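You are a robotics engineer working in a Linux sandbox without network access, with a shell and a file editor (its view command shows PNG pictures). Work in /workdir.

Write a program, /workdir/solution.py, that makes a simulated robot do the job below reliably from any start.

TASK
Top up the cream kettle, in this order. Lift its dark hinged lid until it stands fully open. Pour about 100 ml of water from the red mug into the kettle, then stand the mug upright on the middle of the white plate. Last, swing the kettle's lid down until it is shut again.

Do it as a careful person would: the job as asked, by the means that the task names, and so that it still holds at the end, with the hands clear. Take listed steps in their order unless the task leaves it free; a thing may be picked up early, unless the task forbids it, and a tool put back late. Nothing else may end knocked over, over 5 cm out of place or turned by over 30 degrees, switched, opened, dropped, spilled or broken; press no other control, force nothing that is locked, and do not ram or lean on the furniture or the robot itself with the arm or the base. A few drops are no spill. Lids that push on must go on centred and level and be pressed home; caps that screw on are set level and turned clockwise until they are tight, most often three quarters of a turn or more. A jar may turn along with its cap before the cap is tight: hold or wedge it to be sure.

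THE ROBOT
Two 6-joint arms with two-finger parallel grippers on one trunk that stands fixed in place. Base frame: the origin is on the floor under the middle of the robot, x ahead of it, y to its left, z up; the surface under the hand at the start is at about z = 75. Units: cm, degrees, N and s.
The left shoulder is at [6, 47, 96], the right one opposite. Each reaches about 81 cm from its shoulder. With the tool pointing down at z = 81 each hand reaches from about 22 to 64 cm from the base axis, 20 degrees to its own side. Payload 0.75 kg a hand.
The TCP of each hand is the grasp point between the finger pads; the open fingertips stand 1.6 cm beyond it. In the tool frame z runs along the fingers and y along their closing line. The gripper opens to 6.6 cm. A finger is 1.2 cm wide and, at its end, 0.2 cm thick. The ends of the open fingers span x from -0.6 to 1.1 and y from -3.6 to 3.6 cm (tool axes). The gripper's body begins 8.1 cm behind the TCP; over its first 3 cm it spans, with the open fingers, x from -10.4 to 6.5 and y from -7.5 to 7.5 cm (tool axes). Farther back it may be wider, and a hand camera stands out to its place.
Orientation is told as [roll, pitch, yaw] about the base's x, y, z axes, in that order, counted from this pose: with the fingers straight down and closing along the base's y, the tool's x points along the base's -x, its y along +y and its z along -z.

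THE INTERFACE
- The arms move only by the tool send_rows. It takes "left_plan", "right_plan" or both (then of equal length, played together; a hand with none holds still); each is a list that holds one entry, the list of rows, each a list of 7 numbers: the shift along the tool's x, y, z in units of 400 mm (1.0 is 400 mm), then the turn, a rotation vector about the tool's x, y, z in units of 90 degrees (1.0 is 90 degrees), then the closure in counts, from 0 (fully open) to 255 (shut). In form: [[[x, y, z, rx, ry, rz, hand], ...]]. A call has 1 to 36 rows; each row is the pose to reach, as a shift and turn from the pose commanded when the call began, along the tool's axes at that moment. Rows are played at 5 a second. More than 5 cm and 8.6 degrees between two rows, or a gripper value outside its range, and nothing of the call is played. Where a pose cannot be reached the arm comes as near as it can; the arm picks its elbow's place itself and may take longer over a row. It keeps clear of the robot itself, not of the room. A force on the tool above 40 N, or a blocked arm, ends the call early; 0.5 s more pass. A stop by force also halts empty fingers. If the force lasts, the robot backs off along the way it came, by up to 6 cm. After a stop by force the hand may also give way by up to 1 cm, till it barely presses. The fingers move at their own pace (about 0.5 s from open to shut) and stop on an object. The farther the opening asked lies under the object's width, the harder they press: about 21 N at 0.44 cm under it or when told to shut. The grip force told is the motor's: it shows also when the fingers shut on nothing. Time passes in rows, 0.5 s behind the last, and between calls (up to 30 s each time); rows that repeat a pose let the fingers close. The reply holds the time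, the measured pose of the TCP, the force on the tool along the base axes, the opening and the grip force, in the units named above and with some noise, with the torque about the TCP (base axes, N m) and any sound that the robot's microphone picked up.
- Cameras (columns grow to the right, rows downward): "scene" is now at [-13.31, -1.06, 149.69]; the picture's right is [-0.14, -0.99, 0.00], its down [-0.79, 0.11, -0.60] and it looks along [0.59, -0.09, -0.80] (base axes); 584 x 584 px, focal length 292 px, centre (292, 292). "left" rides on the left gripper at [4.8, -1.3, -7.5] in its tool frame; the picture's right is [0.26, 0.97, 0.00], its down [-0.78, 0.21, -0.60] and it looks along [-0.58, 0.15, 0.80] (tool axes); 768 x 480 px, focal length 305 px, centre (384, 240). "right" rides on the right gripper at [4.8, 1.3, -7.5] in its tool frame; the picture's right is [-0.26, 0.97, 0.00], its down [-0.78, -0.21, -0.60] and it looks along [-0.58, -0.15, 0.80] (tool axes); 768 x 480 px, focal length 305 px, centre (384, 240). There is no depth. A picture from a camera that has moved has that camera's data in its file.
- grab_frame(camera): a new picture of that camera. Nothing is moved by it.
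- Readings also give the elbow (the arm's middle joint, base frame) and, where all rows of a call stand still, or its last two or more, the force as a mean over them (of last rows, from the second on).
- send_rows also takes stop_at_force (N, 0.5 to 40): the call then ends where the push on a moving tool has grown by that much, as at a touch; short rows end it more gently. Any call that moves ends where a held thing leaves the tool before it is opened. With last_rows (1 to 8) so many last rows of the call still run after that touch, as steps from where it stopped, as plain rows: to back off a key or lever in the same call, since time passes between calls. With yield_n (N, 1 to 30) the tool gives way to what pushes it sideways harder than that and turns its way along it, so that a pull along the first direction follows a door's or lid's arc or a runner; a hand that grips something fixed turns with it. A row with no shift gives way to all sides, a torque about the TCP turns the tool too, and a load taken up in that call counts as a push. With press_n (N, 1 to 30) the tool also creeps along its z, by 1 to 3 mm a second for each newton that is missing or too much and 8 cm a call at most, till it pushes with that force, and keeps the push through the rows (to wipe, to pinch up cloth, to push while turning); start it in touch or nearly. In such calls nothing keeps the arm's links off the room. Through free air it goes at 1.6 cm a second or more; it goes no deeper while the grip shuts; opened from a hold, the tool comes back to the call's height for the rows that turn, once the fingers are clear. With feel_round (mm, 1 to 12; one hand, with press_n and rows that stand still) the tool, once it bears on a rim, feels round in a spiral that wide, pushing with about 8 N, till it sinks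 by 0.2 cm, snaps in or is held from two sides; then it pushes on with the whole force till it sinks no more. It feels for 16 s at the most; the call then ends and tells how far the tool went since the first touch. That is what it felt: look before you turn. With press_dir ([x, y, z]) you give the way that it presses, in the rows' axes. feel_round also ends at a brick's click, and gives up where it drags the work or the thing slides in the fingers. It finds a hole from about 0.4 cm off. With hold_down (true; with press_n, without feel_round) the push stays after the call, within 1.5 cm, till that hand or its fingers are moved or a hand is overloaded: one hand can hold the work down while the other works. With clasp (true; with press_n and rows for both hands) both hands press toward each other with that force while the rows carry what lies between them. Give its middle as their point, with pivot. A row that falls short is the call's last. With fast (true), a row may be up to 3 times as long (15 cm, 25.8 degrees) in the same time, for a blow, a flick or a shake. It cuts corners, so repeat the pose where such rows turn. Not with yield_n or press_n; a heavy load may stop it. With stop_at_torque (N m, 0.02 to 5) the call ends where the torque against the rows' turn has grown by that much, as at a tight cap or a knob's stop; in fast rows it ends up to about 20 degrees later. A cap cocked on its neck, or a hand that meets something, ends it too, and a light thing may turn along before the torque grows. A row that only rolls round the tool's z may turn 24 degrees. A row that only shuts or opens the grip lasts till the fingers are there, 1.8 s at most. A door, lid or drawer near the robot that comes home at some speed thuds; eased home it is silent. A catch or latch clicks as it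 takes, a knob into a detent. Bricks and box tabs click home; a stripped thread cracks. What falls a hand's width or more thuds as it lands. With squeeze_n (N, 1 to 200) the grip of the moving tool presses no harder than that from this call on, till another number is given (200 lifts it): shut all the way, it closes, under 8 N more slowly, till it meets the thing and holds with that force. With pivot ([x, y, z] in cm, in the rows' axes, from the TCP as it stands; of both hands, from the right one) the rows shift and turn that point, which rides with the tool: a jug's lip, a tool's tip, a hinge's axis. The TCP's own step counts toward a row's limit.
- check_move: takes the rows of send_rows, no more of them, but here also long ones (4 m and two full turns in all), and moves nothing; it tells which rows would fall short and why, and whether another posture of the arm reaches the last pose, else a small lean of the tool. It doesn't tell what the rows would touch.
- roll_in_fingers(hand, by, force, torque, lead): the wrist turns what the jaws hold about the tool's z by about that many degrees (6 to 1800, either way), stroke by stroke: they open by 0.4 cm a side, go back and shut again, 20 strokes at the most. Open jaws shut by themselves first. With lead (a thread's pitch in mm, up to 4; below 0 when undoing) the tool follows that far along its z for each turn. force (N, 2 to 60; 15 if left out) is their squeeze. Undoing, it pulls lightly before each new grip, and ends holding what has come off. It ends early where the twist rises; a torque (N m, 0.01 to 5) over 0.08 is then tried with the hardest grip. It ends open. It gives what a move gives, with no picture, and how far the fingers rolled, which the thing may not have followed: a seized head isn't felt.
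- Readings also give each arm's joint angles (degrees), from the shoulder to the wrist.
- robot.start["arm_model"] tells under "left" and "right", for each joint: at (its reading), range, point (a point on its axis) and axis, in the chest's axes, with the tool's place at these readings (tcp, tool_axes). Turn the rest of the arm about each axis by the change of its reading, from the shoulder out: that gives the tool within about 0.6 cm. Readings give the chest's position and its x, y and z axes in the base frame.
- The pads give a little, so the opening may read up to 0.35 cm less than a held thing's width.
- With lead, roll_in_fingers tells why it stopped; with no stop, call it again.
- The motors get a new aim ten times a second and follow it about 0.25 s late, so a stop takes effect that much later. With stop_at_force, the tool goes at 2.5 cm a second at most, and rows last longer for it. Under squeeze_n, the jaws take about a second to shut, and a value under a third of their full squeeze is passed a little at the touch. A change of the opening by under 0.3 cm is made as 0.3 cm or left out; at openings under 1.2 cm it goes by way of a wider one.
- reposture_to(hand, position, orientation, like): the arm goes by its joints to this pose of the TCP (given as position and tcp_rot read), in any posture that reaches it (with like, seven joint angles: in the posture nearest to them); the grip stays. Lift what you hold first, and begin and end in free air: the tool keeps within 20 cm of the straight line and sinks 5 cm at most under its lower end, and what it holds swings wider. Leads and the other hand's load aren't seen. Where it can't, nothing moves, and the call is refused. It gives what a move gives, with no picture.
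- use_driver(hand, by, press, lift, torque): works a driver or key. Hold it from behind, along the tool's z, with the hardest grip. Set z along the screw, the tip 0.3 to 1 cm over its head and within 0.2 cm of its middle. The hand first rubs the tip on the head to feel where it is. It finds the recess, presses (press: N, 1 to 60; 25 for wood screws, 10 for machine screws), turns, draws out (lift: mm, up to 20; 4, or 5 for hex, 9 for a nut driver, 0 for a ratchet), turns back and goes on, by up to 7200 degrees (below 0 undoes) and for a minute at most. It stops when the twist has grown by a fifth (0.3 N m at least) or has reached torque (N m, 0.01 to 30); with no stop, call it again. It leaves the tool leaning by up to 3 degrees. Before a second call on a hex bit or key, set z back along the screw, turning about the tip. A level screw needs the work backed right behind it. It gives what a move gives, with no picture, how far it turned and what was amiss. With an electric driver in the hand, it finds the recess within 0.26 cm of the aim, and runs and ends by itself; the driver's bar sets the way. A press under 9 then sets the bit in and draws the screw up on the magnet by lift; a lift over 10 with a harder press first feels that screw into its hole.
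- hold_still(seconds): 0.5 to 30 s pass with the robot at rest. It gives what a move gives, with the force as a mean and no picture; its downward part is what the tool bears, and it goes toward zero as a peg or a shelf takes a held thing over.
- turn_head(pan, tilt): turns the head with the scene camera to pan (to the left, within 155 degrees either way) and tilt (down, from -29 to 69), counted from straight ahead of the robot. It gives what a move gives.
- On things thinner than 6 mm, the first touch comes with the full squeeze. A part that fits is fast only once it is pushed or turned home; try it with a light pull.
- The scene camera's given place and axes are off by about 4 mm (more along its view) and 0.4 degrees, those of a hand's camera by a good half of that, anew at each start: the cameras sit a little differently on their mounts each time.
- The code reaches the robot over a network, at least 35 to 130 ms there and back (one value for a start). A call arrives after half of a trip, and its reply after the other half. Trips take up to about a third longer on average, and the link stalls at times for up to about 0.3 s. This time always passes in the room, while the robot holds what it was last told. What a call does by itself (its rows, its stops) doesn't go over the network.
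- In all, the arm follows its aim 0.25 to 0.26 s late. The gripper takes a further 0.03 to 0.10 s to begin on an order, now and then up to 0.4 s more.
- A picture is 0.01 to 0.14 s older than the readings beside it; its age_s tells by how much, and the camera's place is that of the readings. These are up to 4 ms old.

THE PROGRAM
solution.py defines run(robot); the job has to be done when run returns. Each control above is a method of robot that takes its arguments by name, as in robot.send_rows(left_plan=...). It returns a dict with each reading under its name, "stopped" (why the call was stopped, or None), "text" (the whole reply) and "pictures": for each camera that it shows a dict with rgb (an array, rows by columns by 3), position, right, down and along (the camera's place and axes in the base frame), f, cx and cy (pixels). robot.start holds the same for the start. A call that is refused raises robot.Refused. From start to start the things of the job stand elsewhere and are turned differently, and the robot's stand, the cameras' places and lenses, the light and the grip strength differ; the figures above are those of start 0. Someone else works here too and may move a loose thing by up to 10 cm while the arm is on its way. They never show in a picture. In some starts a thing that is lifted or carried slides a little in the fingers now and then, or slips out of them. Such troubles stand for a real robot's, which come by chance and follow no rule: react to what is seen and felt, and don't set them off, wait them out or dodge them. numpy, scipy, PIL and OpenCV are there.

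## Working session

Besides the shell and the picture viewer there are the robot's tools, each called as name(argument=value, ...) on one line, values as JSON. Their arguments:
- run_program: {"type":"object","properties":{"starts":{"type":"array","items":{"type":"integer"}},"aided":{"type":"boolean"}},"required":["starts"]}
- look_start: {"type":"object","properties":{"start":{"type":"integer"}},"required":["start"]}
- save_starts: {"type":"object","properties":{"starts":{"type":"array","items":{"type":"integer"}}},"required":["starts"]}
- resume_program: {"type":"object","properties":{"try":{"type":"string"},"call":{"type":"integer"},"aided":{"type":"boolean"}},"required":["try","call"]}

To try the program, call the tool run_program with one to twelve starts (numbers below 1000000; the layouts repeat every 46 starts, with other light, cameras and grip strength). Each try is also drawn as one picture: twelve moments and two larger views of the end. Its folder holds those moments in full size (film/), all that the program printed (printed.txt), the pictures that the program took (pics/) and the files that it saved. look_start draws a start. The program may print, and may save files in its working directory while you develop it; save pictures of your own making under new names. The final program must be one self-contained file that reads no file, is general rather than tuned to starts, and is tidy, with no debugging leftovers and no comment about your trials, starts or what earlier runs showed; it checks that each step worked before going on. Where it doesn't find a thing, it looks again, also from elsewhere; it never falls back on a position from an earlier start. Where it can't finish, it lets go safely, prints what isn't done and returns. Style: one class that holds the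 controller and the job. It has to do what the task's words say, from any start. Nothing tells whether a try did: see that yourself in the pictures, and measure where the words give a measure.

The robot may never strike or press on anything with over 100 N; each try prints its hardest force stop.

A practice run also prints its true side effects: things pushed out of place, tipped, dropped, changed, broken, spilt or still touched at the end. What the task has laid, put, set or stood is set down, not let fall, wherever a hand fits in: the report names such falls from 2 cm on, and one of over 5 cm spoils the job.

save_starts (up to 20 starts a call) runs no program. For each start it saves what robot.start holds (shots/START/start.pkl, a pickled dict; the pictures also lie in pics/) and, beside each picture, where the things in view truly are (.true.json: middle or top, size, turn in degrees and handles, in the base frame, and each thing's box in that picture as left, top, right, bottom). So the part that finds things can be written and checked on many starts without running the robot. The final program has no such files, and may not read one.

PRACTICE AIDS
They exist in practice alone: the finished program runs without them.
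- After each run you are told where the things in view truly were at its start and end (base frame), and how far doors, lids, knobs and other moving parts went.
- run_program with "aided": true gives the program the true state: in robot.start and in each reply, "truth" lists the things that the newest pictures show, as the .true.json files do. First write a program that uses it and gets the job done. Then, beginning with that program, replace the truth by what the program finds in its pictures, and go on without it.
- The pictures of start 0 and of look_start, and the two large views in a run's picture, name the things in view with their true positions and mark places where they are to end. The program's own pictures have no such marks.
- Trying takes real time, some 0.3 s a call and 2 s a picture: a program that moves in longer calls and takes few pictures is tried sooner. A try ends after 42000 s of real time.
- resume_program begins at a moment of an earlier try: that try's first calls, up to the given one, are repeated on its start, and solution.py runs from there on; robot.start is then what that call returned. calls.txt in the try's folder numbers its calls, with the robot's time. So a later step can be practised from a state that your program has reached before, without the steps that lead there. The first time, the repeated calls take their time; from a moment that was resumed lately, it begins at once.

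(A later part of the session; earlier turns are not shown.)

```bash
cd /workdir; cat src/a_geom.py src/b_arm.py src/d_plan.py
```

```text
"""Top up the kettle: open its lid, pour 100 ml from the mug, stand the mug on the plate, shut the lid.

Lengths are in cm and angles in degrees. A pose is a 4 x 4 matrix, and most helpers also take arrays of them.
The frames of the kettle, the mug and the plate lie in the middle of the rim, x toward the handle and z up.
"""
import itertools

import cv2
import numpy as np
from scipy import ndimage, optimize
from scipy.sparse.csgraph import dijkstra
from scipy.spatial import cKDTree
from scipy.spatial.transform import Rotation, Slerp

X, Y, Z = np.eye(3)
POUR_ML = 100.0
TABLE_Z = 75.0

KETTLE_HEIGHT, KETTLE_R, MOUTH_R, SPOUT_REACH = 19.6, 5.85, 5.45, 2.15
LID_R, LID_CUT_X, LID_OPEN, LID_AJAR = 5.93, -4.25, 82.0, 3.0
HINGE, KNOB, KNOB_R = np.array([5.8, 0, 0.3]), np.array([-1.6, 0, 2.6]), 1.25
MUG_HEIGHT, MUG_R, MUG_GLAZE_R, MUG_INNER_R, MUG_DEPTH = 9.5, 3.9, 3.78, 3.4, 8.9
ML_PER_CM = 35.2  # of water standing in the mug
BRIM = 0.2  # how high water stands over the lip before it runs
PLATE_HEIGHT, PLATE_R, PLATE_WELL = 2.2, 10.0, 0.8
DARK, PALE, RED, NOT_RED, WOOD = range(5)


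# ---------------------------------------------------------------- geometry

def length(v):
    return np.linalg.norm(v, axis=-1)


def unit(v):
    return np.asarray(v, float) / length(v)[..., None]


def wrap(angle):
    return (angle + 180.0) % 360.0 - 180.0


def ramp(value, low, high):
    return np.clip((value - low) / (high - low), 0, 1)


def heading(angle):
    a = np.radians(angle)
    return np.stack([np.cos(a), np.sin(a), np.zeros_like(a)], -1)


def bearing(v):
    return np.degrees(np.arctan2(v[..., 1], v[..., 0]))


def shift(direction, distance=1.0):
    vector = np.asarray(distance)[..., None] * direction
    pose = np.tile(np.eye(4), vector.shape[:-1] + (1, 1))
    pose[..., :3, 3] = vector
    return pose


def turn(axis, angle):
    cross = np.pad(np.cross(np.eye(3), axis), (0, 1))
    a = np.radians(angle)[..., None, None]
    return np.eye(4) + np.sin(a) * cross + (1 - np.cos(a)) * cross @ cross


def twist(vector):
    """The turn that a rotation vector stands for."""
    return turn(unit(vector + 1e-12), length(vector))


def twist_of(pose):
    return Rotation.from_matrix(pose[..., :3, :3]).as_rotvec(degrees=True)


def spot(pose):
    return pose[..., :3, 3]


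def attitude(pose):
    return shift(-spot(pose)) @ pose


def yaw_of(pose):
    return bearing(pose[..., :3, 0])


def tilt_of(pose):
    return np.degrees(np.arccos(np.clip(pose[..., 2, 2], -1, 1)))


def upright(position, yaw):
    return shift(position) @ turn(Z, yaw)


def invert(pose):
    return np.linalg.inv(pose)


def place(pose, points):
    return points @ np.swapaxes(pose[..., :3, :3], -1, -2) + spot(pose)[..., None, :]


def paces(poses, step, swing):
    """How far along a path each of its poses lies, in paces of step cm or swing degrees."""
    moves = invert(poses[:-1]) @ poses[1:]
    return np.r_[0, np.cumsum(np.maximum(length(spot(moves)) / step, length(twist_of(moves)) / swing) + 1e-6)]


def resample(poses, marks, wanted):
    wanted = np.clip(wanted, marks[0], marks[-1])
    result = shift(np.column_stack([np.interp(wanted, marks, column) for column in spot(poses).T]))
    result[:, :3, :3] = Slerp(marks, Rotation.from_matrix(poses[:, :3, :3]))(wanted).as_matrix()
    return result


def subdivide(poses, step, swing):
    marks = paces(poses, step, swing)
    return resample(poses, marks, np.linspace(0, marks[-1], int(marks[-1]) + 2))


def eased(poses, pace):
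    """A path cut into runs of at most 36 rows, each of which starts and ends gently."""
    marks = paces(poses, 1.9 * pace, 4.0 * pace)
    runs = int(np.ceil(marks[-1] / 34))
    ease = (1 - np.cos(np.linspace(0, np.pi, int(marks[-1] / runs) + 3)[1:])) / 2
    return [resample(poses, marks, (done + ease) / runs * marks[-1]) for done in range(runs)]


def combinations(*choices):
    return np.array(list(itertools.product(*choices)), float).T


# ---------------------------------------------------------------- shapes, as clouds of surface points

def circle(radius, z=0.0, start=0.0, end=360.0, count=120):
    return radius * heading(np.linspace(start, end, count, endpoint=False)) + z * Z


def polyline(corners, gap):
    corners = np.asarray(corners, float)
    run = np.r_[0, np.cumsum(length(np.diff(corners, axis=0)))]
    at = np.linspace(0, run[-1], int(run[-1] / gap) + 2)
    return np.column_stack([np.interp(at, run, column) for column in corners.T])


def lathe(profile, gap):
    return np.vstack([circle(r, z, count=int(2 * np.pi * r / gap) + 1) for r, z in polyline(profile, gap)])


def tube(corners, radius, gap):
    """A round bar along a line of (x, z) corners."""
    line = polyline([(x, 0, z) for x, z in corners], gap)
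    side = np.cross(unit(np.gradient(line, axis=0)), Y)
    return np.vstack([line + a * side + b * Y for a, b, _ in circle(radius, count=int(2 * np.pi * radius / gap) + 1)])


def box(xs, ys, zs, gap):
    axes = [np.linspace(a, b, int(np.ceil(abs(b - a) / gap)) + 1) for a, b in (xs, ys, zs)]
    points = np.stack(np.meshgrid(*axes), -1).reshape(-1, 3)
    return points[((points == points.min(0)) | (points == points.max(0))).any(1)]


def painted(*parts):
    return np.vstack([p for p, _ in parts]), np.concatenate([np.full(len(p), colour) for p, colour in parts])


def lid_pose(angle):
    """The lid's pose in the kettle's frame."""
    return shift(HINGE) @ turn(Y, angle) @ shift(-HINGE)


def lid_shape(gap):
    dome = lathe([(0, 1.35), (2.5, 1.2), (4.5, 0.8), (LID_R, 0.35), (LID_R, 0.05), (0, 0.05)], gap)
    knob = lathe([(0, 0.45), (0.9, 0.45), (KNOB_R, 0), (0.4, -0.6), (0.4, -1.3)], gap)
    return np.vstack([dome[dome[:, 0] > LID_CUT_X], KNOB + knob])


def with_spout(points):
    """Draws points of the kettle's round wall out into its spout."""
    beak = np.exp(-(bearing(-points) / 20) ** 2) * ramp(points[:, 2], -5, 0)
    return points + SPOUT_REACH * beak[:, None] * heading(bearing(points))


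def kettle_shape(gap, lid_angle=None):
    body = with_spout(lathe([(KETTLE_R, 0), (7.6, -18.0)], gap))
    handle = tube([(6, -1.8), (9.8, -1.4), (11.6, -2.4), (12.4, -4.5), (12.5, -12.5), (11.4, -14.6), (7.5, -15.8)], 1.15, gap)
    parts = [(body, PALE), (lathe([(7.75, -18.2), (7.75, -KETTLE_HEIGHT)], gap), DARK), (handle, DARK)]
    if lid_angle is not None:
        mouth = np.vstack([body[body[:, 2] > -gap / 2] * share for share in np.arange(0.9, 0, -gap / 8)])
        parts += [(mouth, DARK), (place(lid_pose(lid_angle), lid_shape(gap)), DARK)]
    return painted(*parts)


def mug_shape(gap):
    handle = tube([(3.9, -1.7), (5.6, -1.4), (6.7, -2.3), (7.0, -3.8), (6.2, -5.8), (3.9, -7.6)], 0.75, gap)
    return painted((lathe([(MUG_R, -0.2), (MUG_R, -MUG_HEIGHT), (0, -MUG_HEIGHT)], gap), RED), (handle, RED),
                   (lathe([(MUG_GLAZE_R, 0), (0, 0)], gap), NOT_RED))


def plate_shape(gap):
    return painted((lathe([(PLATE_R, 0), (6, PLATE_WELL - PLATE_HEIGHT), (0, PLATE_WELL - PLATE_HEIGHT)], gap), PALE))


def finger_shape(side, opening, gap):
    """One finger in the tool's frame: a wedge that widens from its tip toward the rail."""
    slices = []
    for z in np.r_[np.arange(1.6, -4.2, -gap), np.arange(-4.2, -7.6, -gap)]:
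        t = min(1.0, (1.6 - z) / 5.8)
        slices.append(box((-0.35 - 1.95 * t, 0.85 + 1.5 * t), (0, 0.2 + 2.2 * t), (z, z), gap))
    return (np.vstack(slices) + opening / 2 * Y) * [1, side, 1]


def hand_shape(gap, opening=None):
    """The rail, the motor, the wrist, the camera brackets and, given their opening, the fingers."""
    parts = [box((-3.3, 2), (-7.5, 7.5), (-9.8, -7.5), gap), box((-3.5, 2.5), (-3, 3), (-23, -9.8), gap),
             box((-10.6, -3.5), (-2.6, 2.6), (-13.3, -9.3), gap), box((2, 6.5), (-2.8, 2.8), (-9.2, -7), gap)]
    return np.vstack(parts + [finger_shape(side, opening, gap / 2) for side in (-1, 1) if opening is not None])


# ---------------------------------------------------------------- the arms and the room round them

SHOULDERS = {"left": np.array([6.0, 47.0, 96.0]), "right": np.array([6.0, -47.0, 96.0])}
UPPER_ARM, FOREARM, WRIST_TO_TCP, UPPER_ARM_KINK = 30.585, 30.0, 19.98, 11.24
LOWEST = np.array([-175, -104, 2, -175, 6, -175])  # the wrist is kept bent one way, off its singular pose
HIGHEST = np.array([175, 70, 150, 175, 126, 175])
JOINT_PLAY = np.array([0.18, 1.1, 0.42, 0.35, 0.28, 0.25])  # how far friction holds each joint behind its command
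JOINT_SAG = np.array([0, -1.25, -0.2, 0, 0, 0])  # and how far the outstretched arm's weight does
FULL_OPENING = 6.6
TRUNK_FRONT, TRUNK_TOP = 19.0, 84.0
DOWN, TO_WRIST = turn(Y, 180), shift(Z, -WRIST_TO_TCP)


def joints_of(hand, tool):
    wrist = spot(tool) - WRIST_TO_TCP * tool[..., :3, 2] - SHOULDERS[hand]
    reach = length(wrist)

    def corner(near, far):
        return np.degrees(np.arccos(np.clip((near ** 2 + reach ** 2 - far ** 2) / (2 * near * reach), -1, 1)))

    slope = np.degrees(np.arccos(wrist[..., 2] / reach))
    upper, fore = slope - corner(UPPER_ARM, FOREARM) - UPPER_ARM_KINK, slope + corner(FOREARM, UPPER_ARM)
    rest = turn(Y, -fore) @ turn(Z, -bearing(wrist)) @ tool
    return np.stack([bearing(wrist), upper, fore - upper,
                     bearing(rest[..., :2, 2]), tilt_of(rest), bearing(rest[..., 2, :2] * [-1, 1])], -1)


def tool_of(hand, joints):
    waist, shoulder, elbow, roll, bend, spin = np.moveaxis(joints, -1, 0)
    return (shift(SHOULDERS[hand]) @ turn(Z, waist) @ turn(Y, shoulder + UPPER_ARM_KINK) @ shift(Z, UPPER_ARM)
            @ turn(Y, elbow - UPPER_ARM_KINK) @ shift(Z, FOREARM)
            @ turn(Z, roll) @ turn(Y, bend) @ turn(Z, spin) @ shift(Z, WRIST_TO_TCP))


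def parking(hand):
    outward = 18 * np.sign(SHOULDERS[hand][1])
    return upright(SHOULDERS[hand] + 30 * heading(outward) + 19 * Z, outward) @ DOWN


def remoteness(hand, poses):
    """0 where an arm lifts a load with ease, 1 where its joints' friction may read as a push that stops it."""
    return ramp(length(spot(poses) - SHOULDERS[hand]), 56, 66)


def unease(margin):
    """The cost of a margin: none from 1 on, and growing without bound as it shrinks to nothing."""
    return np.where(margin > 0, (1 / np.clip(margin, 1e-3, 1) - 1) ** 2, np.inf)


def strain(hand, tools):
    """The cost of poses for being near full stretch, a joint's limit, or the hand meeting its own arm."""
    joints = joints_of(hand, tools)
    forearm = turn(Z, -joints[..., 5]) @ turn(Y, -joints[..., 4])
    bracket = place(np.swapaxes(forearm, -1, -2), np.array([[-10.6, -2.6, 6.7], [-10.6, 2.6, 6.7]]))
    margins = [ramp(joints[..., 2], 39, 58),
               ramp(length((spot(tools) - SHOULDERS[hand])[..., :2]), 13, 21),
               ramp(np.minimum(joints - LOWEST, HIGHEST - joints).min(-1), 0, 16),
               ramp(length(np.maximum(bracket, [-np.inf, -np.inf, 0])).min(-1), 4, 7)]
    return unease(np.array(margins)).sum(0)


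def crowding(hand, tools, room, body, wanted):
    """The cost of poses for bringing a cloud or the forearm nearer than wanted to the things, the table or the trunk."""
    points = place(tools, body)
    trunk = np.hypot(np.maximum(points[..., 0] - TRUNK_FRONT, 0), np.maximum(points[..., 2] - TRUNK_TOP, 0))
    gaps = np.min([room.query(points, distance_upper_bound=wanted)[0], points[..., 2] - TABLE_Z, trunk], 0)
    straight = tool_of(hand, joints_of(hand, tools) * [1, 1, 1, 0, 0, 0])
    forearm = place(straight, np.outer(WRIST_TO_TCP + np.arange(0, FOREARM, 3), -Z))
    arm_gaps = room.query(forearm, distance_upper_bound=wanted + 3)[0] - 3
    return unease(ramp(np.minimum(gaps.min(-1), arm_gaps.min(-1)), 0.8, wanted))


def waypoints(start, goal, rng, mug_in_tool):
    """The wrist's poses at two ends, then just behind and above each of them, then scattered between them."""
    count, tools = 160, np.array([start, goal])
    ends = tools @ TO_WRIST
    like = attitude(resample(ends, [0, 1], rng.uniform(-0.5, 1.5, count)))
    like[::2] = DOWN if mug_in_tool is None else turn(Z, yaw_of(like[::2] @ mug_in_tool)) @ attitude(invert(mug_in_tool))
    spin = turn(Z, rng.uniform(-180, 180, count) * rng.choice([0, 0.3, 1], count))
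    places = spot(resample(ends, [0, 1], rng.uniform(0, 1, count))) + rng.normal([0, 0, 4], 6, (count, 3))
    return np.concatenate([ends, ends @ shift(Z, -8), shift(Z, 8) @ ends, shift(places) @ spin @ like])


def route(hand, start, goal, room, body, rng, mug_in_tool):
    """The legs of a clear path between two poses through random waypoints, if any; a held mug is kept from tipping.

    However crowded an end is, the hand may leave or enter it along the fingers or straight up and down.
    """
    nodes = waypoints(start, goal, rng, mug_in_tool)
    nodes = nodes[(np.arange(len(nodes)) < 6) | (strain(hand, nodes @ invert(TO_WRIST)) < 2)]
    joints = joints_of(hand, nodes @ invert(TO_WRIST))
    costs = length((joints[:, None] - joints) * [1, 1, 0.6, 0.3, 0.4, 0.2]) + 3

    def leg(a, b):
        return subdivide(nodes[[a, b]], 1.5, 4) @ invert(TO_WRIST)

    def hardship(a, b):
        tools = leg(a, b)
        if np.abs(np.diff(joints_of(hand, tools), axis=0)).max() > 30:
            return np.inf
        each = crowding(hand, tools, room, body, 5.0)
        if (a, b) in ((0, 2), (0, 4), (3, 1), (5, 1)):
            each = np.minimum(each, 10)
        each += strain(hand, tools)
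        if mug_in_tool is not None:
            tilts = tilt_of(tools @ mug_in_tool)
            each += np.where(tilts > 5 + tilt_of([start, goal] @ mug_in_tool).max(), np.inf, tilts / 30)
        from_ends = [length(spot(tools) - spot(end)) + length(twist_of(invert(end) @ tools)) / 4 for end in (start, goal)]
        return 4 * np.where(np.minimum(*from_ends) < 3, np.minimum(each, 10), each).sum()

    judged = set()
    while True:
        total, before = dijkstra(costs, indices=0, return_predecessors=True)
        if total[1] > 2000:
            return None
        legs = [(before[1], 1)]
        while legs[0][0]:
            legs.insert(0, (before[legs[0][0]], legs[0][0]))
        if judged.issuperset(legs):
            return [leg(a, b) for a, b in legs]
        for a, b in set(legs) - judged:
            costs[a, b] = costs[b, a] = costs[a, b] + hardship(a, b)
            judged.update([(a, b), (b, a)])


# ---------------------------------------------------------------- grips and paths

PAD = np.array([0.2, 0, 0.7])
RIM_DEPTH = 1.7
TOO_COSTLY = 25.0
BACK = shift(Z, -4.5)  # in the tool's frame
OUT_OF_SPOUT = shift(np.array([-2.1, 0, 2.8]))  # in the kettle's frame
PRY_OPENING, KNOB_OPENING, FORK_OPENING, RIM_OPENING = 2.0, 4.6, 5.6, 3.2


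def path_strain(hand, paths):
    """The worst strain along each path; a path on which a joint would have to go the other way round is ruled out."""
    jumps = np.abs(np.diff(joints_of(hand, paths), axis=-2)).max((-1, -2))
    return np.where(jumps < 100, strain(hand, paths).max(-1), np.inf)


def cheapest(costs, further_cost):
    """The index and total of the cheapest choice; further costs are worked out only while they can matter."""
    best = 0, np.inf
    for index in np.argsort(costs):
        if costs[index] >= min(best[1], TOO_COSTLY):
            break
        best = min(best, (index, costs[index] + further_cost(index)), key=lambda choice: choice[1])
    return best


def knob_grip(lid_angle, swivel, lean_shut, lean_open):
    """The tool on the lid's knob, in the kettle's frame; the knob may pivot between the pads as the lid rises."""
    lean = lean_shut + (lean_open - lean_shut) * ramp(lid_angle, 0, LID_OPEN)
    return lid_pose(lid_angle) @ shift(KNOB) @ turn(Z, swivel) @ DOWN @ turn(Y, lean) @ shift(-PAD)


def plan_knob(hand, kettle):
    """The cost of swinging the lid by its knob, and the best (swivel, lean_shut, lean_open) for it."""
    leans = range(-50, 51, 10)
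    grips = combinations(range(0, 360, 10), leans, leans)
    paths = kettle @ knob_grip(np.linspace(0, LID_OPEN + 6, 8), *grips[..., None])
    paths = np.concatenate([paths[:, :1] @ BACK, paths, paths[:, -1:] @ BACK], 1)
    pivoting = np.abs(grips[2] - grips[1])
    costs = path_strain(hand, paths) + (pivoting / 45) ** 2 + ((grips[1] - 10) / 45) ** 2 + (grips[2] / 55) ** 4
    room, body = cKDTree(place(kettle, kettle_shape(0.7)[0])), hand_shape(2.0)
    index, cost = cheapest(costs, lambda i: crowding(hand, paths[i], room, body, 4.0).max())
    return cost, grips[:, index]


def pry_grip(swivel, side, lean):
    """The fingertips between the kettle's rim and the lid's knob, in the kettle's frame, set to spread the two apart."""
    off_lid_edge = shift(X, -(swivel / 48) ** 2)
    return (off_lid_edge @ shift(KNOB) @ turn(Z, swivel) @ shift(np.array([-2.6, 0, -1.6])) @ turn(Y, 142) @ turn(Z, 90 * side)
            @ turn(Y, lean) @ shift(np.array([-PAD[0], 0, -0.85])))


def plan_pry(hand, kettle):
    """The cost of prying the lid off its catch, and the best grip for it."""
    swivel, side, lean = combinations(range(-40, 41, 5), (-1, 1), range(-70, 71, 5))
    grips = pry_grip(swivel, side, lean)
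    costs = path_strain(hand, kettle @ np.stack([OUT_OF_SPOUT @ grips, grips], 1))
    costs += (swivel / 20) ** 2 + (lean / 35) ** 2 + (lean / 55) ** 8
    return costs.min(), grips[costs.argmin()]


def plan_press(hand, kettle):
    """The cost of setting the shut fingertips on the lid beside its knob, and the best pose for it."""
    beside, swivel, lean = combinations((-2.4, 2.4), range(0, 360, 15), range(-40, 41, 10))
    touches = (shift(np.array([-3.0, 0, 1.0])) @ shift(Y, beside) @ turn(Z, swivel) @ DOWN @ turn(Y, lean)
               @ shift(np.array([-PAD[0], 0, -1.6])))
    paths = kettle @ np.stack([touches @ BACK, touches], 1)
    costs = (path_strain(hand, paths) + (lean / 30) ** 2 + ramp(joints_of(hand, paths[:, 1])[:, 2], 90, 50)
             + crowding(hand, paths[:, 1], cKDTree(place(kettle, KNOB[None])), hand_shape(1.0, 0), 2.0))
    return costs.min(), touches[costs.argmin()]


def fork_path(side, shutting):
    """The open fingers astride the lid's front edge, in the kettle's frame: the lower one goes in at the spout.

    Each stage gives the lid's angle, the lower fingertip's x and z in the lid's frame, and the fingers' slope. To
    shut the lid the fork sits deeper, so that the upper finger draws it over.
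    """
    gap = [(LID_AJAR, -8.5, 4.3, 55), (LID_AJAR, -5.4, 0.4, 55), (LID_AJAR, -3.7, -1.2, 55), (14, -2.2, -1.5, 50)]
    if shutting:
        stages = (gap + [(45, -1.6, -0.5, 50), (LID_OPEN, 1.0, -0.9, 55), (LID_OPEN, -6.5, -2.2, 55)])[::-1]
    else:
        stages = gap + [(45, -1.6, 0, 42), (LID_OPEN + 2, -2.0, 0, 35), (LID_OPEN, -5.0, -3.5, 35)]
    angle, x, z, slope = ndimage.zoom(np.array(stages, float), ((6 * len(stages) - 5) / len(stages), 1), order=1).T
    tips = spot(lid_pose(angle) @ shift(X, x) @ shift(Z, z))
    return (shift(tips) @ turn(Y, 90 + slope) @ shift(np.array([-FORK_OPENING / 2, 0, -1.6])) @ turn(Z, 90 * side)
            @ shift(X, -PAD[0]))


def plan_fork(hand, kettle, shutting):
    """The cost of swinging the lid with the open fingers, and the best path for it."""
    paths = np.array([fork_path(side, shutting) for side in (-1, 1)])
    costs = path_strain(hand, kettle @ paths) + 2.5
    return costs.min(), paths[costs.argmin()]


def rim_grip(azimuth, side, lean):
    """The tool pinching the mug's wall, in the mug's frame; a positive lean brings the camera over the mug."""
    return (turn(Z, azimuth) @ shift(np.array([(MUG_R + MUG_INNER_R) / 2, 0, -RIM_DEPTH])) @ turn(Z, 90 * side)
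            @ DOWN @ turn(Y, lean) @ shift(X, -PAD[0]))


def rim_grips(hand, mug, room):
    """Grips all round a standing mug, and what each costs."""
    azimuth, side, lean = combinations(range(60, 301, 30), (-1, 1), (-28, -14, 0, 12))
    grips = rim_grip(azimuth, side, lean)
    paths = mug @ np.stack([shift(Z, 6) @ grips, grips], 1)
    return grips, path_strain(hand, paths) + crowding(hand, paths, room, hand_shape(2.0), 4.5).max(1) + (lean / 30) ** 2


def kept_at(tilt):
    """How much water stays in the mug at a tilt."""
    across = (np.arange(200) - 99.5) / 100 * MUG_INNER_R
    slope = np.radians(tilt)[..., None]
    depths = np.maximum(MUG_DEPTH + BRIM / np.cos(slope) - (MUG_INNER_R + across) * np.tan(slope), 0)
    return ML_PER_CM * np.average(depths, -1, np.sqrt(MUG_INNER_R ** 2 - across ** 2))


def pouring_tilts(volume, keep):
    """Five tilts: one that is safe for carrying, then from just short of the first water on till keep is left."""
    tilts = np.arange(89.0, -1, -1)
    brimming, last = np.interp([volume, keep], kept_at(tilts), tilts)
    ready = min(brimming - 9, 55)
    return np.r_[ready - 18, np.linspace(ready, last, 4)]


def pouring(hand, kettle, tilts, aim, lip, least_height, drawn_back):
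    """The mug tipping toward a heading over the point of its rim at the azimuth lip, which stays over the kettle.

    At the first tilts, before water comes, it keeps back a little and may be drawn toward the shoulder.
    """
    slope, dry = np.radians(np.maximum(tilts, 30)), ramp(tilts, tilts[0] + 17, tilts[0])
    past_middle, off_lid = 0.6 - 3 * dry, np.interp(least_height, [6.5, 12.5], [2, 0.5]) * np.sin(np.radians(aim))
    height = np.maximum((MOUTH_R + past_middle) / np.tan(slope) + 2.4 / np.sin(slope), least_height)
    return (shift(unit(SHOULDERS[hand] - spot(kettle)), drawn_back * dry) @ kettle @ turn(Z, aim) @ shift(X, past_middle)
            @ shift(Y, off_lid) @ shift(Z, height) @ turn(Y, tilts) @ shift(X, -MUG_R) @ turn(Z, -lip))


def plan_pour(hand, kettle, mug, grip, tilts, room):
    """The cost of pouring from a mug with a grip, and the best (aim, lip, least_height, drawn_back) for it."""
    ways = combinations(range(0, 360, 10), range(75, 286, 15), (3.5, 6.5, 9.5, 12.5, 15.5), (0, 6))
    askew = np.abs(wrap(ways[1] - bearing(-spot(grip))))
    ways, askew = ways[:, askew < 95], askew[askew < 95]
    paths = pouring(hand, kettle, tilts, *ways[..., None]) @ grip
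    costs = (path_strain(hand, paths) + (askew / 90) ** 2 + (ways[2] - 3.5) / 4 + ways[3] / 20
             + np.abs(joints_of(hand, paths[:, 0]) - joints_of(hand, mug @ grip)).max(1) / 300)
    body = np.vstack([hand_shape(2.5, 0.5), place(invert(grip), mug_shape(1.6)[0])])
    index, cost = cheapest(costs, lambda i: crowding(hand, paths[i], room, body, 3.0).max())
    return cost, ways[:, index]


def plan_take(hand, kettle, mug, tilts, room):
    """The cost of taking a standing mug and pouring from it, and the best grip for both."""
    grips, costs = rim_grips(hand, mug, room)
    index, cost = cheapest(costs, lambda i: plan_pour(hand, kettle, mug, grips[i], tilts, room)[0])
    return cost, grips[index]


def plan_carry(hand, mug, goal, room):
    """The cost of carrying a standing mug to a goal, and the best grip for it."""
    grips, costs = rim_grips(hand, mug, room)
    costs += rim_grips(hand, goal, room)[1] + np.abs(joints_of(hand, goal @ grips) - joints_of(hand, mug @ grips)).max(1) / 200
    return costs.min(), grips[costs.argmin()]


def best_plan(plans, purpose):
    """The cheapest of some (cost, ...) plans, without its cost."""
    cost, *plan = min(plans, key=lambda plan: plan[0])
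    if cost >= TOO_COSTLY:
        raise RuntimeError(f"no arm reaches well enough to {purpose}")
    return plan


def viewpoints(hand, name, thing, camera_in_tool, room, count):
    """Tool poses from which the hand camera sees a thing well, with the wrist in postures as unlike as can be."""
    slants = (22, 30, 38) if name == "mug" else (10, 25, 40, 55)
    around, slant, distance, roll, higher, aside = combinations(range(0, 360, 20), slants, (16, 19, 24), range(0, 360, 30),
                                                                (0, 10, 20), (-22, 0, 22))
    cameras = (thing @ turn(Z, around) @ turn(Y, slant) @ shift(Z, distance) @ DOWN @ turn(Z, roll)
               @ turn(Y, aside) @ turn(X, -higher))
    tools = cameras @ invert(camera_in_tool)
    sight_lines = np.linspace(spot(cameras), spot(thing), 14)[:-3]
    costs = (strain(hand, tools) + np.abs(distance - 19) / 7 + np.abs(higher - 10) / 16 + np.abs(aside) / 35
             + ramp(slant, 40, 70) + unease(ramp(room.query(sight_lines, distance_upper_bound=3)[0].min(0), 0.8, 2)))
    if name == "kettle":  # from over the handle, the knob hides the spout
        costs += 0.5 * ramp(slant * np.cos(np.radians(around)), 20, 35)
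    for limit in (0.4, 1, 1.6, 2.5, 5):
        good = costs < limit
        good[good] = costs[good] + crowding(hand, tools[good], room, hand_shape(2.5, FULL_OPENING), 6.0) < limit
        if good.sum() > 3 * (count - 1):
            break
    tools = tools[good]
    if len(tools) < count:
        raise RuntimeError(f"the {hand} hand can't get a look")
    postures = joints_of(hand, tools) * [0, 0, 0, 1, 1.5, 0.4]
    chosen = [length(postures - postures.mean(0)).argmin()]
    while len(chosen) < count:
        chosen.append(length(postures[:, None] - postures[chosen]).min(1).argmax())
    return tools[sorted(chosen, key=lambda index: postures[index, 5])]


def fit_offsets(hand, joints, seen_from_tool, guess):
    """The joints' zero errors and the camera's shift that make sightings of a standing thing agree, and the misses."""
    def sightings(x):
        return tool_of(hand, joints + x[:6]) @ shift(x[6:]) @ seen_from_tool

    def residuals(x):
        poses = sightings(x)
        middle, yaws = spot(poses).mean(0), wrap(yaw_of(poses) - yaw_of(guess))
        return np.r_[(spot(poses) - middle).ravel() / 0.15, (middle - spot(guess)) / [1.0, 1.0, 0.1],
                     np.degrees(poses[:, :2, 2]).ravel() / 3, yaws / 8, x / [2.5, 0.7, 0.7, 4, 2, 2.5, 0.25, 0.25, 0.3]]

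    x = optimize.least_squares(residuals, np.zeros(9), loss="soft_l1").x
    return x[:6], x[6:], length(spot(sightings(x)) - np.median(spot(sightings(x)), 0))
```

```bash
cd /workdir; cat src/e_ctrl.py src/f_lid.py
```

```text
# ---------------------------------------------------------------- the controller and the job

class KettleJob:
    def __init__(self, robot):
        self.robot = robot
        self.readings = robot.start
        self.offsets = {hand: np.zeros(6) for hand in SHOULDERS}
        self.camera_shift = {hand: np.zeros(3) for hand in SHOULDERS}
        self.calibrated = set()
        self.commanded = {hand: self.joints(hand) for hand in SHOULDERS}
        self.aimed = {hand: self.tool(hand) for hand in SHOULDERS}
        self.opening = {hand: FULL_OPENING for hand in SHOULDERS}
        self.worker = None  # the hand that is out over the table
        self.way_out = None  # while its fingers are at a thing: the opening and the pose that free them
        self.mug_in_tool = None  # while it holds the mug
        self.tipping = None  # while it tips the mug: the mug's path
        self.overloaded = False  # whether the mug has proved too much for an outstretched arm
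        self.things, self.overview = {}, None
        self.lid_angle, self.clicked = 0.0, False
        self.first_volume = None
        self.rng = np.random.default_rng(0)

    # ------------------------------------------------------------ moving

    def joints(self, hand):
        """The joint angles that go with the tool's pose as the motors read it."""
        roll, pitch, yaw = self.readings[hand + "_tcp_rot"]
        return joints_of(hand, upright(self.readings[hand + "_position"], yaw) @ turn(Y, pitch) @ turn(X, roll) @ DOWN)

    def tool(self, hand):
        return tool_of(hand, self.joints(hand) + self.offsets[hand])

    def width(self, hand):
        return self.readings[hand + "_gripper_width"]

    def send(self, hand, commands, openings=None):
        steps = invert(tool_of(hand, self.commanded[hand])) @ tool_of(hand, np.array(commands))
        closure = 255 * ramp(np.full(len(steps), self.opening[hand]) if openings is None else openings, FULL_OPENING, 0)
        rows = np.column_stack([spot(steps) / 40, twist_of(steps) / 90, closure])
        self.readings = self.robot.send_rows(**{hand + "_plan": [rows.tolist()]})
        self.commanded[hand] = commands[-1]
        self.clicked |= "click" in str(self.readings.get("heard"))
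        stopped, fell_short = self.readings["stopped"], "out of reach" in self.readings["text"]
        if stopped or fell_short:
            self.commanded[hand], self.aimed[hand] = self.joints(hand), self.tool(hand)
            self.overloaded |= "force" in str(stopped) and self.mug_in_tool is not None
            if not stopped:  # the robot's own aim is unknown then, so it is set anew
                self.readings = self.robot.reposture_to(hand=hand, position=self.readings[hand + "_position"],
                                                        orientation=self.readings[hand + "_tcp_rot"],
                                                        like=self.readings[hand + "_joint angles"])
            raise RuntimeError(f"the {hand} arm was stopped: {stopped or 'out of reach'}")

    def grip(self, hand, opening, gently_to=None):
        """Moves the fingers to an opening by small steps; from gently_to on they go at once."""
        start, end = min(self.width(hand), FULL_OPENING), opening if gently_to is None else gently_to
        openings = np.r_[np.linspace(start, end, int(abs(end - start) / 0.5) + 2)[1:], 3 * [opening]]
        self.opening[hand] = opening
        self.send(hand, [self.commanded[hand]] * len(openings), openings)

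    def pinch(self, hand, least, most):
        self.grip(hand, 0, most)
        if not least < self.width(hand) < most or self.readings[hand + "_grip_force"] < 10:
            raise RuntimeError(f"the {hand} fingers didn't get a good hold")

    def sag(self, hand, tool):
        stretch = ramp(length((spot(tool @ shift(Z, -12)) - SHOULDERS[hand])[:2]), 31, 57)
        return JOINT_SAG * stretch * (1.0 if self.mug_in_tool is None else 1.4)

    def move(self, hand, poses, pace=1.0, touching=False):
        """Eases the tool along a path, making up for the joints' zero errors, sag and friction.

        In free air the path starts where the tool is. In touch with something it starts where the tool was last
        aimed, so that the push doesn't build up from move to move. Without a pace, each pose takes one row.
        """
        poses = np.array([self.aimed[hand] if touching else self.tool(hand), *poses])
        before = joints_of(hand, poses[0]) - self.offsets[hand]
        lag = self.commanded[hand] - before - self.sag(hand, poses[0])
        play = np.clip(lag, -JOINT_PLAY, JOINT_PLAY)
        unexplained = np.clip(lag - play, -1.2, 1.2)
        self.aimed[hand] = poses[-1]
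        for rows in eased(poses, pace) if pace else [poses[1:]]:
            commands = []
            for row in rows:
                joints = joints_of(hand, row) - self.offsets[hand]
                play = np.clip(play + np.clip(6 * (joints - before), -1.2, 1.2), -JOINT_PLAY, JOINT_PLAY)
                commands.append(joints + self.sag(hand, row) + play + unexplained)
                before = joints
            self.send(hand, commands)

    def settle(self, hand, pose, tolerance, pace=0.4):
        for _ in range(4):
            self.move(hand, [pose], pace)
            if length(spot(self.tool(hand)) - spot(pose)) < tolerance:
                return

    def shape(self, name, gap):
        return kettle_shape(gap, self.lid_angle) if name == "kettle" else mug_shape(gap) if name == "mug" else plate_shape(gap)

    def room(self, *names):
        return cKDTree(np.vstack([place(self.things[name], self.shape(name, 0.8)[0]) for name in names or self.things]))

    def travel(self, hand, goal):
        """Takes a hand to a pose by a clear way, after parking the other one."""
        if self.worker != hand:
            self.park()
        self.worker = hand
        body, room, pace = hand_shape(2.0, max(self.opening[hand], self.width(hand))), self.room(), 1.0
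        if self.mug_in_tool is not None:
            body, room, pace = np.vstack([body, place(self.mug_in_tool, mug_shape(1.2)[0])]), self.room("kettle", "plate"), 0.55
        routes = (route(hand, self.tool(hand), goal, room, body, self.rng, self.mug_in_tool) for _ in range(4))
        legs = next(filter(None, routes), None)
        if legs is None:
            raise RuntimeError(f"the {hand} arm has no clear way")
        for leg in legs:
            self.move(hand, leg[1:], pace)

    def stand_aside(self, hand):
        """Draws a raised arm in and swings it about its shoulder, out of the head camera's view of the table."""
        parked = joints_of(hand, parking(hand))
        for moving in ([0, 1, 1, 1, 1, 0], [1, 0, 0, 0, 0, 1]):
            for _ in range(8):
                joints = joints_of(hand, self.tool(hand))
                try:
                    self.move(hand, tool_of(hand, np.linspace(joints, np.where(moving, parked, joints), 20)[1:]))
                    break
                except RuntimeError:  # the friction of an outstretched arm can read as a push
                    continue

    def park(self):
        if self.worker:
            self.travel(self.worker, parking(self.worker))
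            self.worker = None

    def reach(self, hand, name, above, grip, opening):
        """Brings the fingers to a grip on a thing by way of a pose above it, with a last look from there."""
        self.opening[hand] = opening
        self.travel(hand, self.things[name] @ above)
        if (name == "kettle" and self.lid_angle == LID_OPEN) or not self.locate(hand, name):
            self.confirm(name)
        self.way_out = opening, invert(grip) @ above
        self.settle(hand, self.things[name] @ shift(spot(above) - spot(grip), 0.6) @ grip, 0.3)
        self.settle(hand, self.things[name] @ grip, 0.22)

    def let_go(self):
        (opening, step), hand = self.way_out, self.worker
        self.grip(hand, opening)
        self.move(hand, [self.tool(hand) @ step], 0.5)
        self.way_out = None

    # ------------------------------------------------------------ looking

    def picture(self, camera):
        """A new picture; a hand camera's place is corrected by its arm's calibration."""
        view = dict(self.robot.grab_frame(camera=camera)["pictures"][camera])
        keys = "right", "down", "along", "position"
        view["pose"] = np.vstack([np.column_stack([view[key] for key in keys]), [0, 0, 0, 1]])
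        if camera in SHOULDERS:
            in_tool = shift(self.camera_shift[camera]) @ invert(tool_of(camera, self.joints(camera))) @ view["pose"]
            view["pose"] = self.tool(camera) @ in_tool
        view.update(zip(keys, view["pose"][:3].T))
        if camera in SHOULDERS:
            view["hidden"] = finger_mask(view, self.tool(camera), self.width(camera))
        return view

    def survey(self):
        """Finds the things with the head camera, turning the head to look again for any that it misses."""
        self.park()
        found = {}
        pan, tilt = self.robot.start["head pan, tilt"]
        for aside, lower in ((0, 0), (20, -5), (-20, -5), (0, -10)):
            if aside or lower:
                self.readings = self.robot.turn_head(pan=pan + aside, tilt=tilt + lower)
            self.overview = self.picture("scene")
            found = {**find_things(self.overview), **found}
            if len(found) == 3:
                self.things = {name: match["pose"] for name, match in found.items()}
                return
        raise RuntimeError("can't see the " + " or the ".join(sorted({"kettle", "mug", "plate"} - set(found))))

    def confirm(self, name):
        """Makes sure with the head camera that no table has come to light where a thing was."""
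        points, colours = self.shape(name, 0.3)
        points = place(self.things[name], points[colours != DARK])
        points = points[render(self.overview, points)]
        then, now = (bare_share(view, colour_maps(view), points) for view in (self.overview, self.picture("scene")))
        if now > then + 0.08:
            raise RuntimeError(f"the {name} isn't where it was")

    def sighting(self, hand, name, view):
        """A standing thing's pose in a hand camera's picture, or None if it isn't near where it was.

        A picture of the kettle also tells whether its lid is up.
        """
        guess = self.things[name]
        scales, leeway = ([1.0], STANDING) if hand in self.calibrated else (np.arange(0.86, 1.17, 0.025), LOOSE)

        def match(image, edges):
            return best_fit(fit_edges(view, image, edges, rough, leeway)
                            for rough in [guess] + search_edges(view, image, edges, guess, 5.0, scales))

        lid_angle = self.lid_angle
        if name == "kettle":
            lowered = min(self.lid_angle, LID_AJAR)
            fits = {lowered: match(brightness(view), lid_edges(spot(invert(guess) @ view["pose"]), lowered)),
                    LID_OPEN: match(brightness(view), MOUTH_RIM)}
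            lid_angle = LID_OPEN if mouth_is_open(view, best_fit(fits.values())[0]) else lowered
            pose, share = fits[lid_angle]
        else:
            pose, share = match(warmth(view), MUG_RIM if name == "mug" else PLATE_RIM)
        surprise = ramp(length(spot(pose) - spot(guess)), 1.5, 3.5) if hand in self.calibrated else 0
        if share < 0.55 + 0.15 * surprise:
            return None
        self.lid_angle = lid_angle
        return pose

    def locate(self, hand, name):
        """Takes a thing's place from a new picture of a hand camera; returns the picture if it shows the thing."""
        view = self.picture(hand)
        pose = self.sighting(hand, name, view)
        if pose is None:
            return None
        self.things[name] = upright(spot(pose), yaw_of(pose) + (handle_turn(view, pose) if name == "mug" else 0))
        return view

    def visit(self, hand, name, count):
        """Takes a hand's camera to one viewpoint of a thing after another."""
        camera = invert(self.tool(hand)) @ self.picture(hand)["pose"]
        self.opening[hand] = FULL_OPENING
        for pose in viewpoints(hand, name, self.things[name], camera, self.room(), count):
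            self.travel(hand, pose)
            yield

    def calibrate(self, hand):
        """Looks at a thing in easy reach in several postures to learn the zero errors of an arm's joints."""
        if hand in self.calibrated:
            return
        name = "kettle" if hand == "left" else "mug"
        joints, seen = [], []
        for _ in self.visit(hand, name, 6):
            sighting = self.sighting(hand, name, self.picture(hand))
            if sighting is not None:
                joints.append(self.joints(hand))
                seen.append(invert(self.tool(hand)) @ sighting)
        if len(seen) < 5:
            raise RuntimeError(f"the {name} isn't where it was")
        offsets, camera_shift, misses = fit_offsets(hand, np.array(joints), np.array(seen), self.things[name])
        if np.sum(misses < 0.35) < 4:
            raise RuntimeError(f"the looks at the {name} don't agree")
        self.offsets[hand], self.camera_shift[hand] = offsets, camera_shift
        self.calibrated.add(hand)

    def inspect(self, hand, name):
        """Locates a thing from close by, and from other sides if the first look doesn't show it."""
        self.calibrate(hand)
        for count in (1, 3):
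            if any(self.locate(hand, name) for _ in self.visit(hand, name, count)):
                return
            self.confirm(name)
        raise RuntimeError(f"the {name} isn't as it should be")

    def gauge(self, hand):
        """How much water the standing mug holds."""
        self.calibrate(hand)
        views = (self.locate(hand, "mug") for _ in self.visit(hand, "mug", 4))
        depths = [water_depth(view, self.things["mug"]) for view in views if view]
        if len(depths) < 3:
            raise RuntimeError("can't see into the mug")
        return ML_PER_CM * (MUG_DEPTH - np.median(depths))

    # ------------------------------------------------------------ the lid

    def prepare(self, purpose, plans):
        """Looks at the kettle with the hand that has the best of some plans for it, then plans anew for what it saw."""
        hand, = best_plan([(plan[0], hand) for hand in SHOULDERS for plan in plans(hand, self.things["kettle"])], purpose)
        self.inspect(hand, "kettle")
        return hand, *best_plan(plans(hand, self.things["kettle"]), purpose)

    def unlatch(self):
        """Spreads the lid off its catch, which may hold more than the kettle weighs, and levers if the fingers stall."""
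        hand, grip = self.prepare("free the lid", lambda hand, kettle: [plan_pry(hand, kettle)])
        if self.lid_angle == LID_OPEN:
            return
        self.reach(hand, "kettle", OUT_OF_SPOUT @ grip, grip, PRY_OPENING)
        self.grip(hand, 4.8)
        rim, freed = -MOUTH_R * X, 3.95
        for angle in range(5, 26, 5):
            if self.width(hand) < freed:
                self.move(hand, [self.things["kettle"] @ shift(rim) @ turn(Y, -angle) @ shift(-rim) @ grip], 0.4, touching=True)
        if self.width(hand) < freed:
            raise RuntimeError("the lid's catch didn't give")
        self.lid_angle = LID_AJAR
        self.let_go()

    def swing_by_knob(self, hand, grip, angle):
        hold = knob_grip(self.lid_angle, *grip)
        self.reach(hand, "kettle", hold @ BACK, hold, KNOB_OPENING)
        self.pinch(hand, 1.85, 2.9)
        self.grip(hand, min(self.width(hand), 2.18) - 0.12)  # lightly, so that the knob can pivot
        arc = np.linspace(self.lid_angle, angle + 3.5 * np.sign(angle - self.lid_angle), 20)
        self.move(hand, self.things["kettle"] @ knob_grip(arc[1:], *grip), 0.5, touching=True)
        self.let_go()

    def swing_by_fork(self, hand, path, _):
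        self.reach(hand, "kettle", path[0], path[6], FORK_OPENING)
        self.way_out = FORK_OPENING, BACK
        for stage in path[7:].reshape(-1, 6, 4, 4):
            self.move(hand, self.things["kettle"] @ stage, 0.35, touching=True)
        self.way_out = None

    def swing_lid(self, angle):
        hand, way, swing = self.prepare("swing the lid", lambda hand, kettle: [
            (*plan_knob(hand, kettle), self.swing_by_knob), (*plan_fork(hand, kettle, angle < LID_OPEN), self.swing_by_fork)])
        if self.lid_angle == angle:
            return
        try:
            swing(hand, way, angle)
        finally:
            self.lid_angle = LID_OPEN  # keep clear of it till it has been seen
        self.inspect(hand, "kettle")
        if self.lid_angle != angle:
            raise RuntimeError("the lid didn't follow the hand")

    def open_lid(self):
        if min(plan_pry(hand, self.things["kettle"])[0] for hand in SHOULDERS) < TOO_COSTLY:
            self.unlatch()
        self.swing_lid(LID_OPEN)
        self.clicked = False

    def shut_lid(self):
        if self.lid_angle == LID_OPEN:
            self.swing_lid(LID_AJAR)
        hand, touch = self.prepare("press the lid home", lambda hand, kettle: [plan_press(hand, kettle)])
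        if self.lid_angle == LID_OPEN:
            raise RuntimeError("the lid is still up")
        self.reach(hand, "kettle", shift(Z, 5) @ touch, shift(Z, 1) @ touch, 0)
        for depth in range(1, 6):
            self.move(hand, [shift(Z, -depth) @ self.things["kettle"] @ touch], 0.3, touching=True)
            if self.clicked:
                break
        self.move(hand, [shift(Z, 1) @ self.things["kettle"] @ touch], 0.4, touching=True)
        self.let_go()
        if not self.clicked:
            raise RuntimeError("the lid didn't click home")
        self.park()
```

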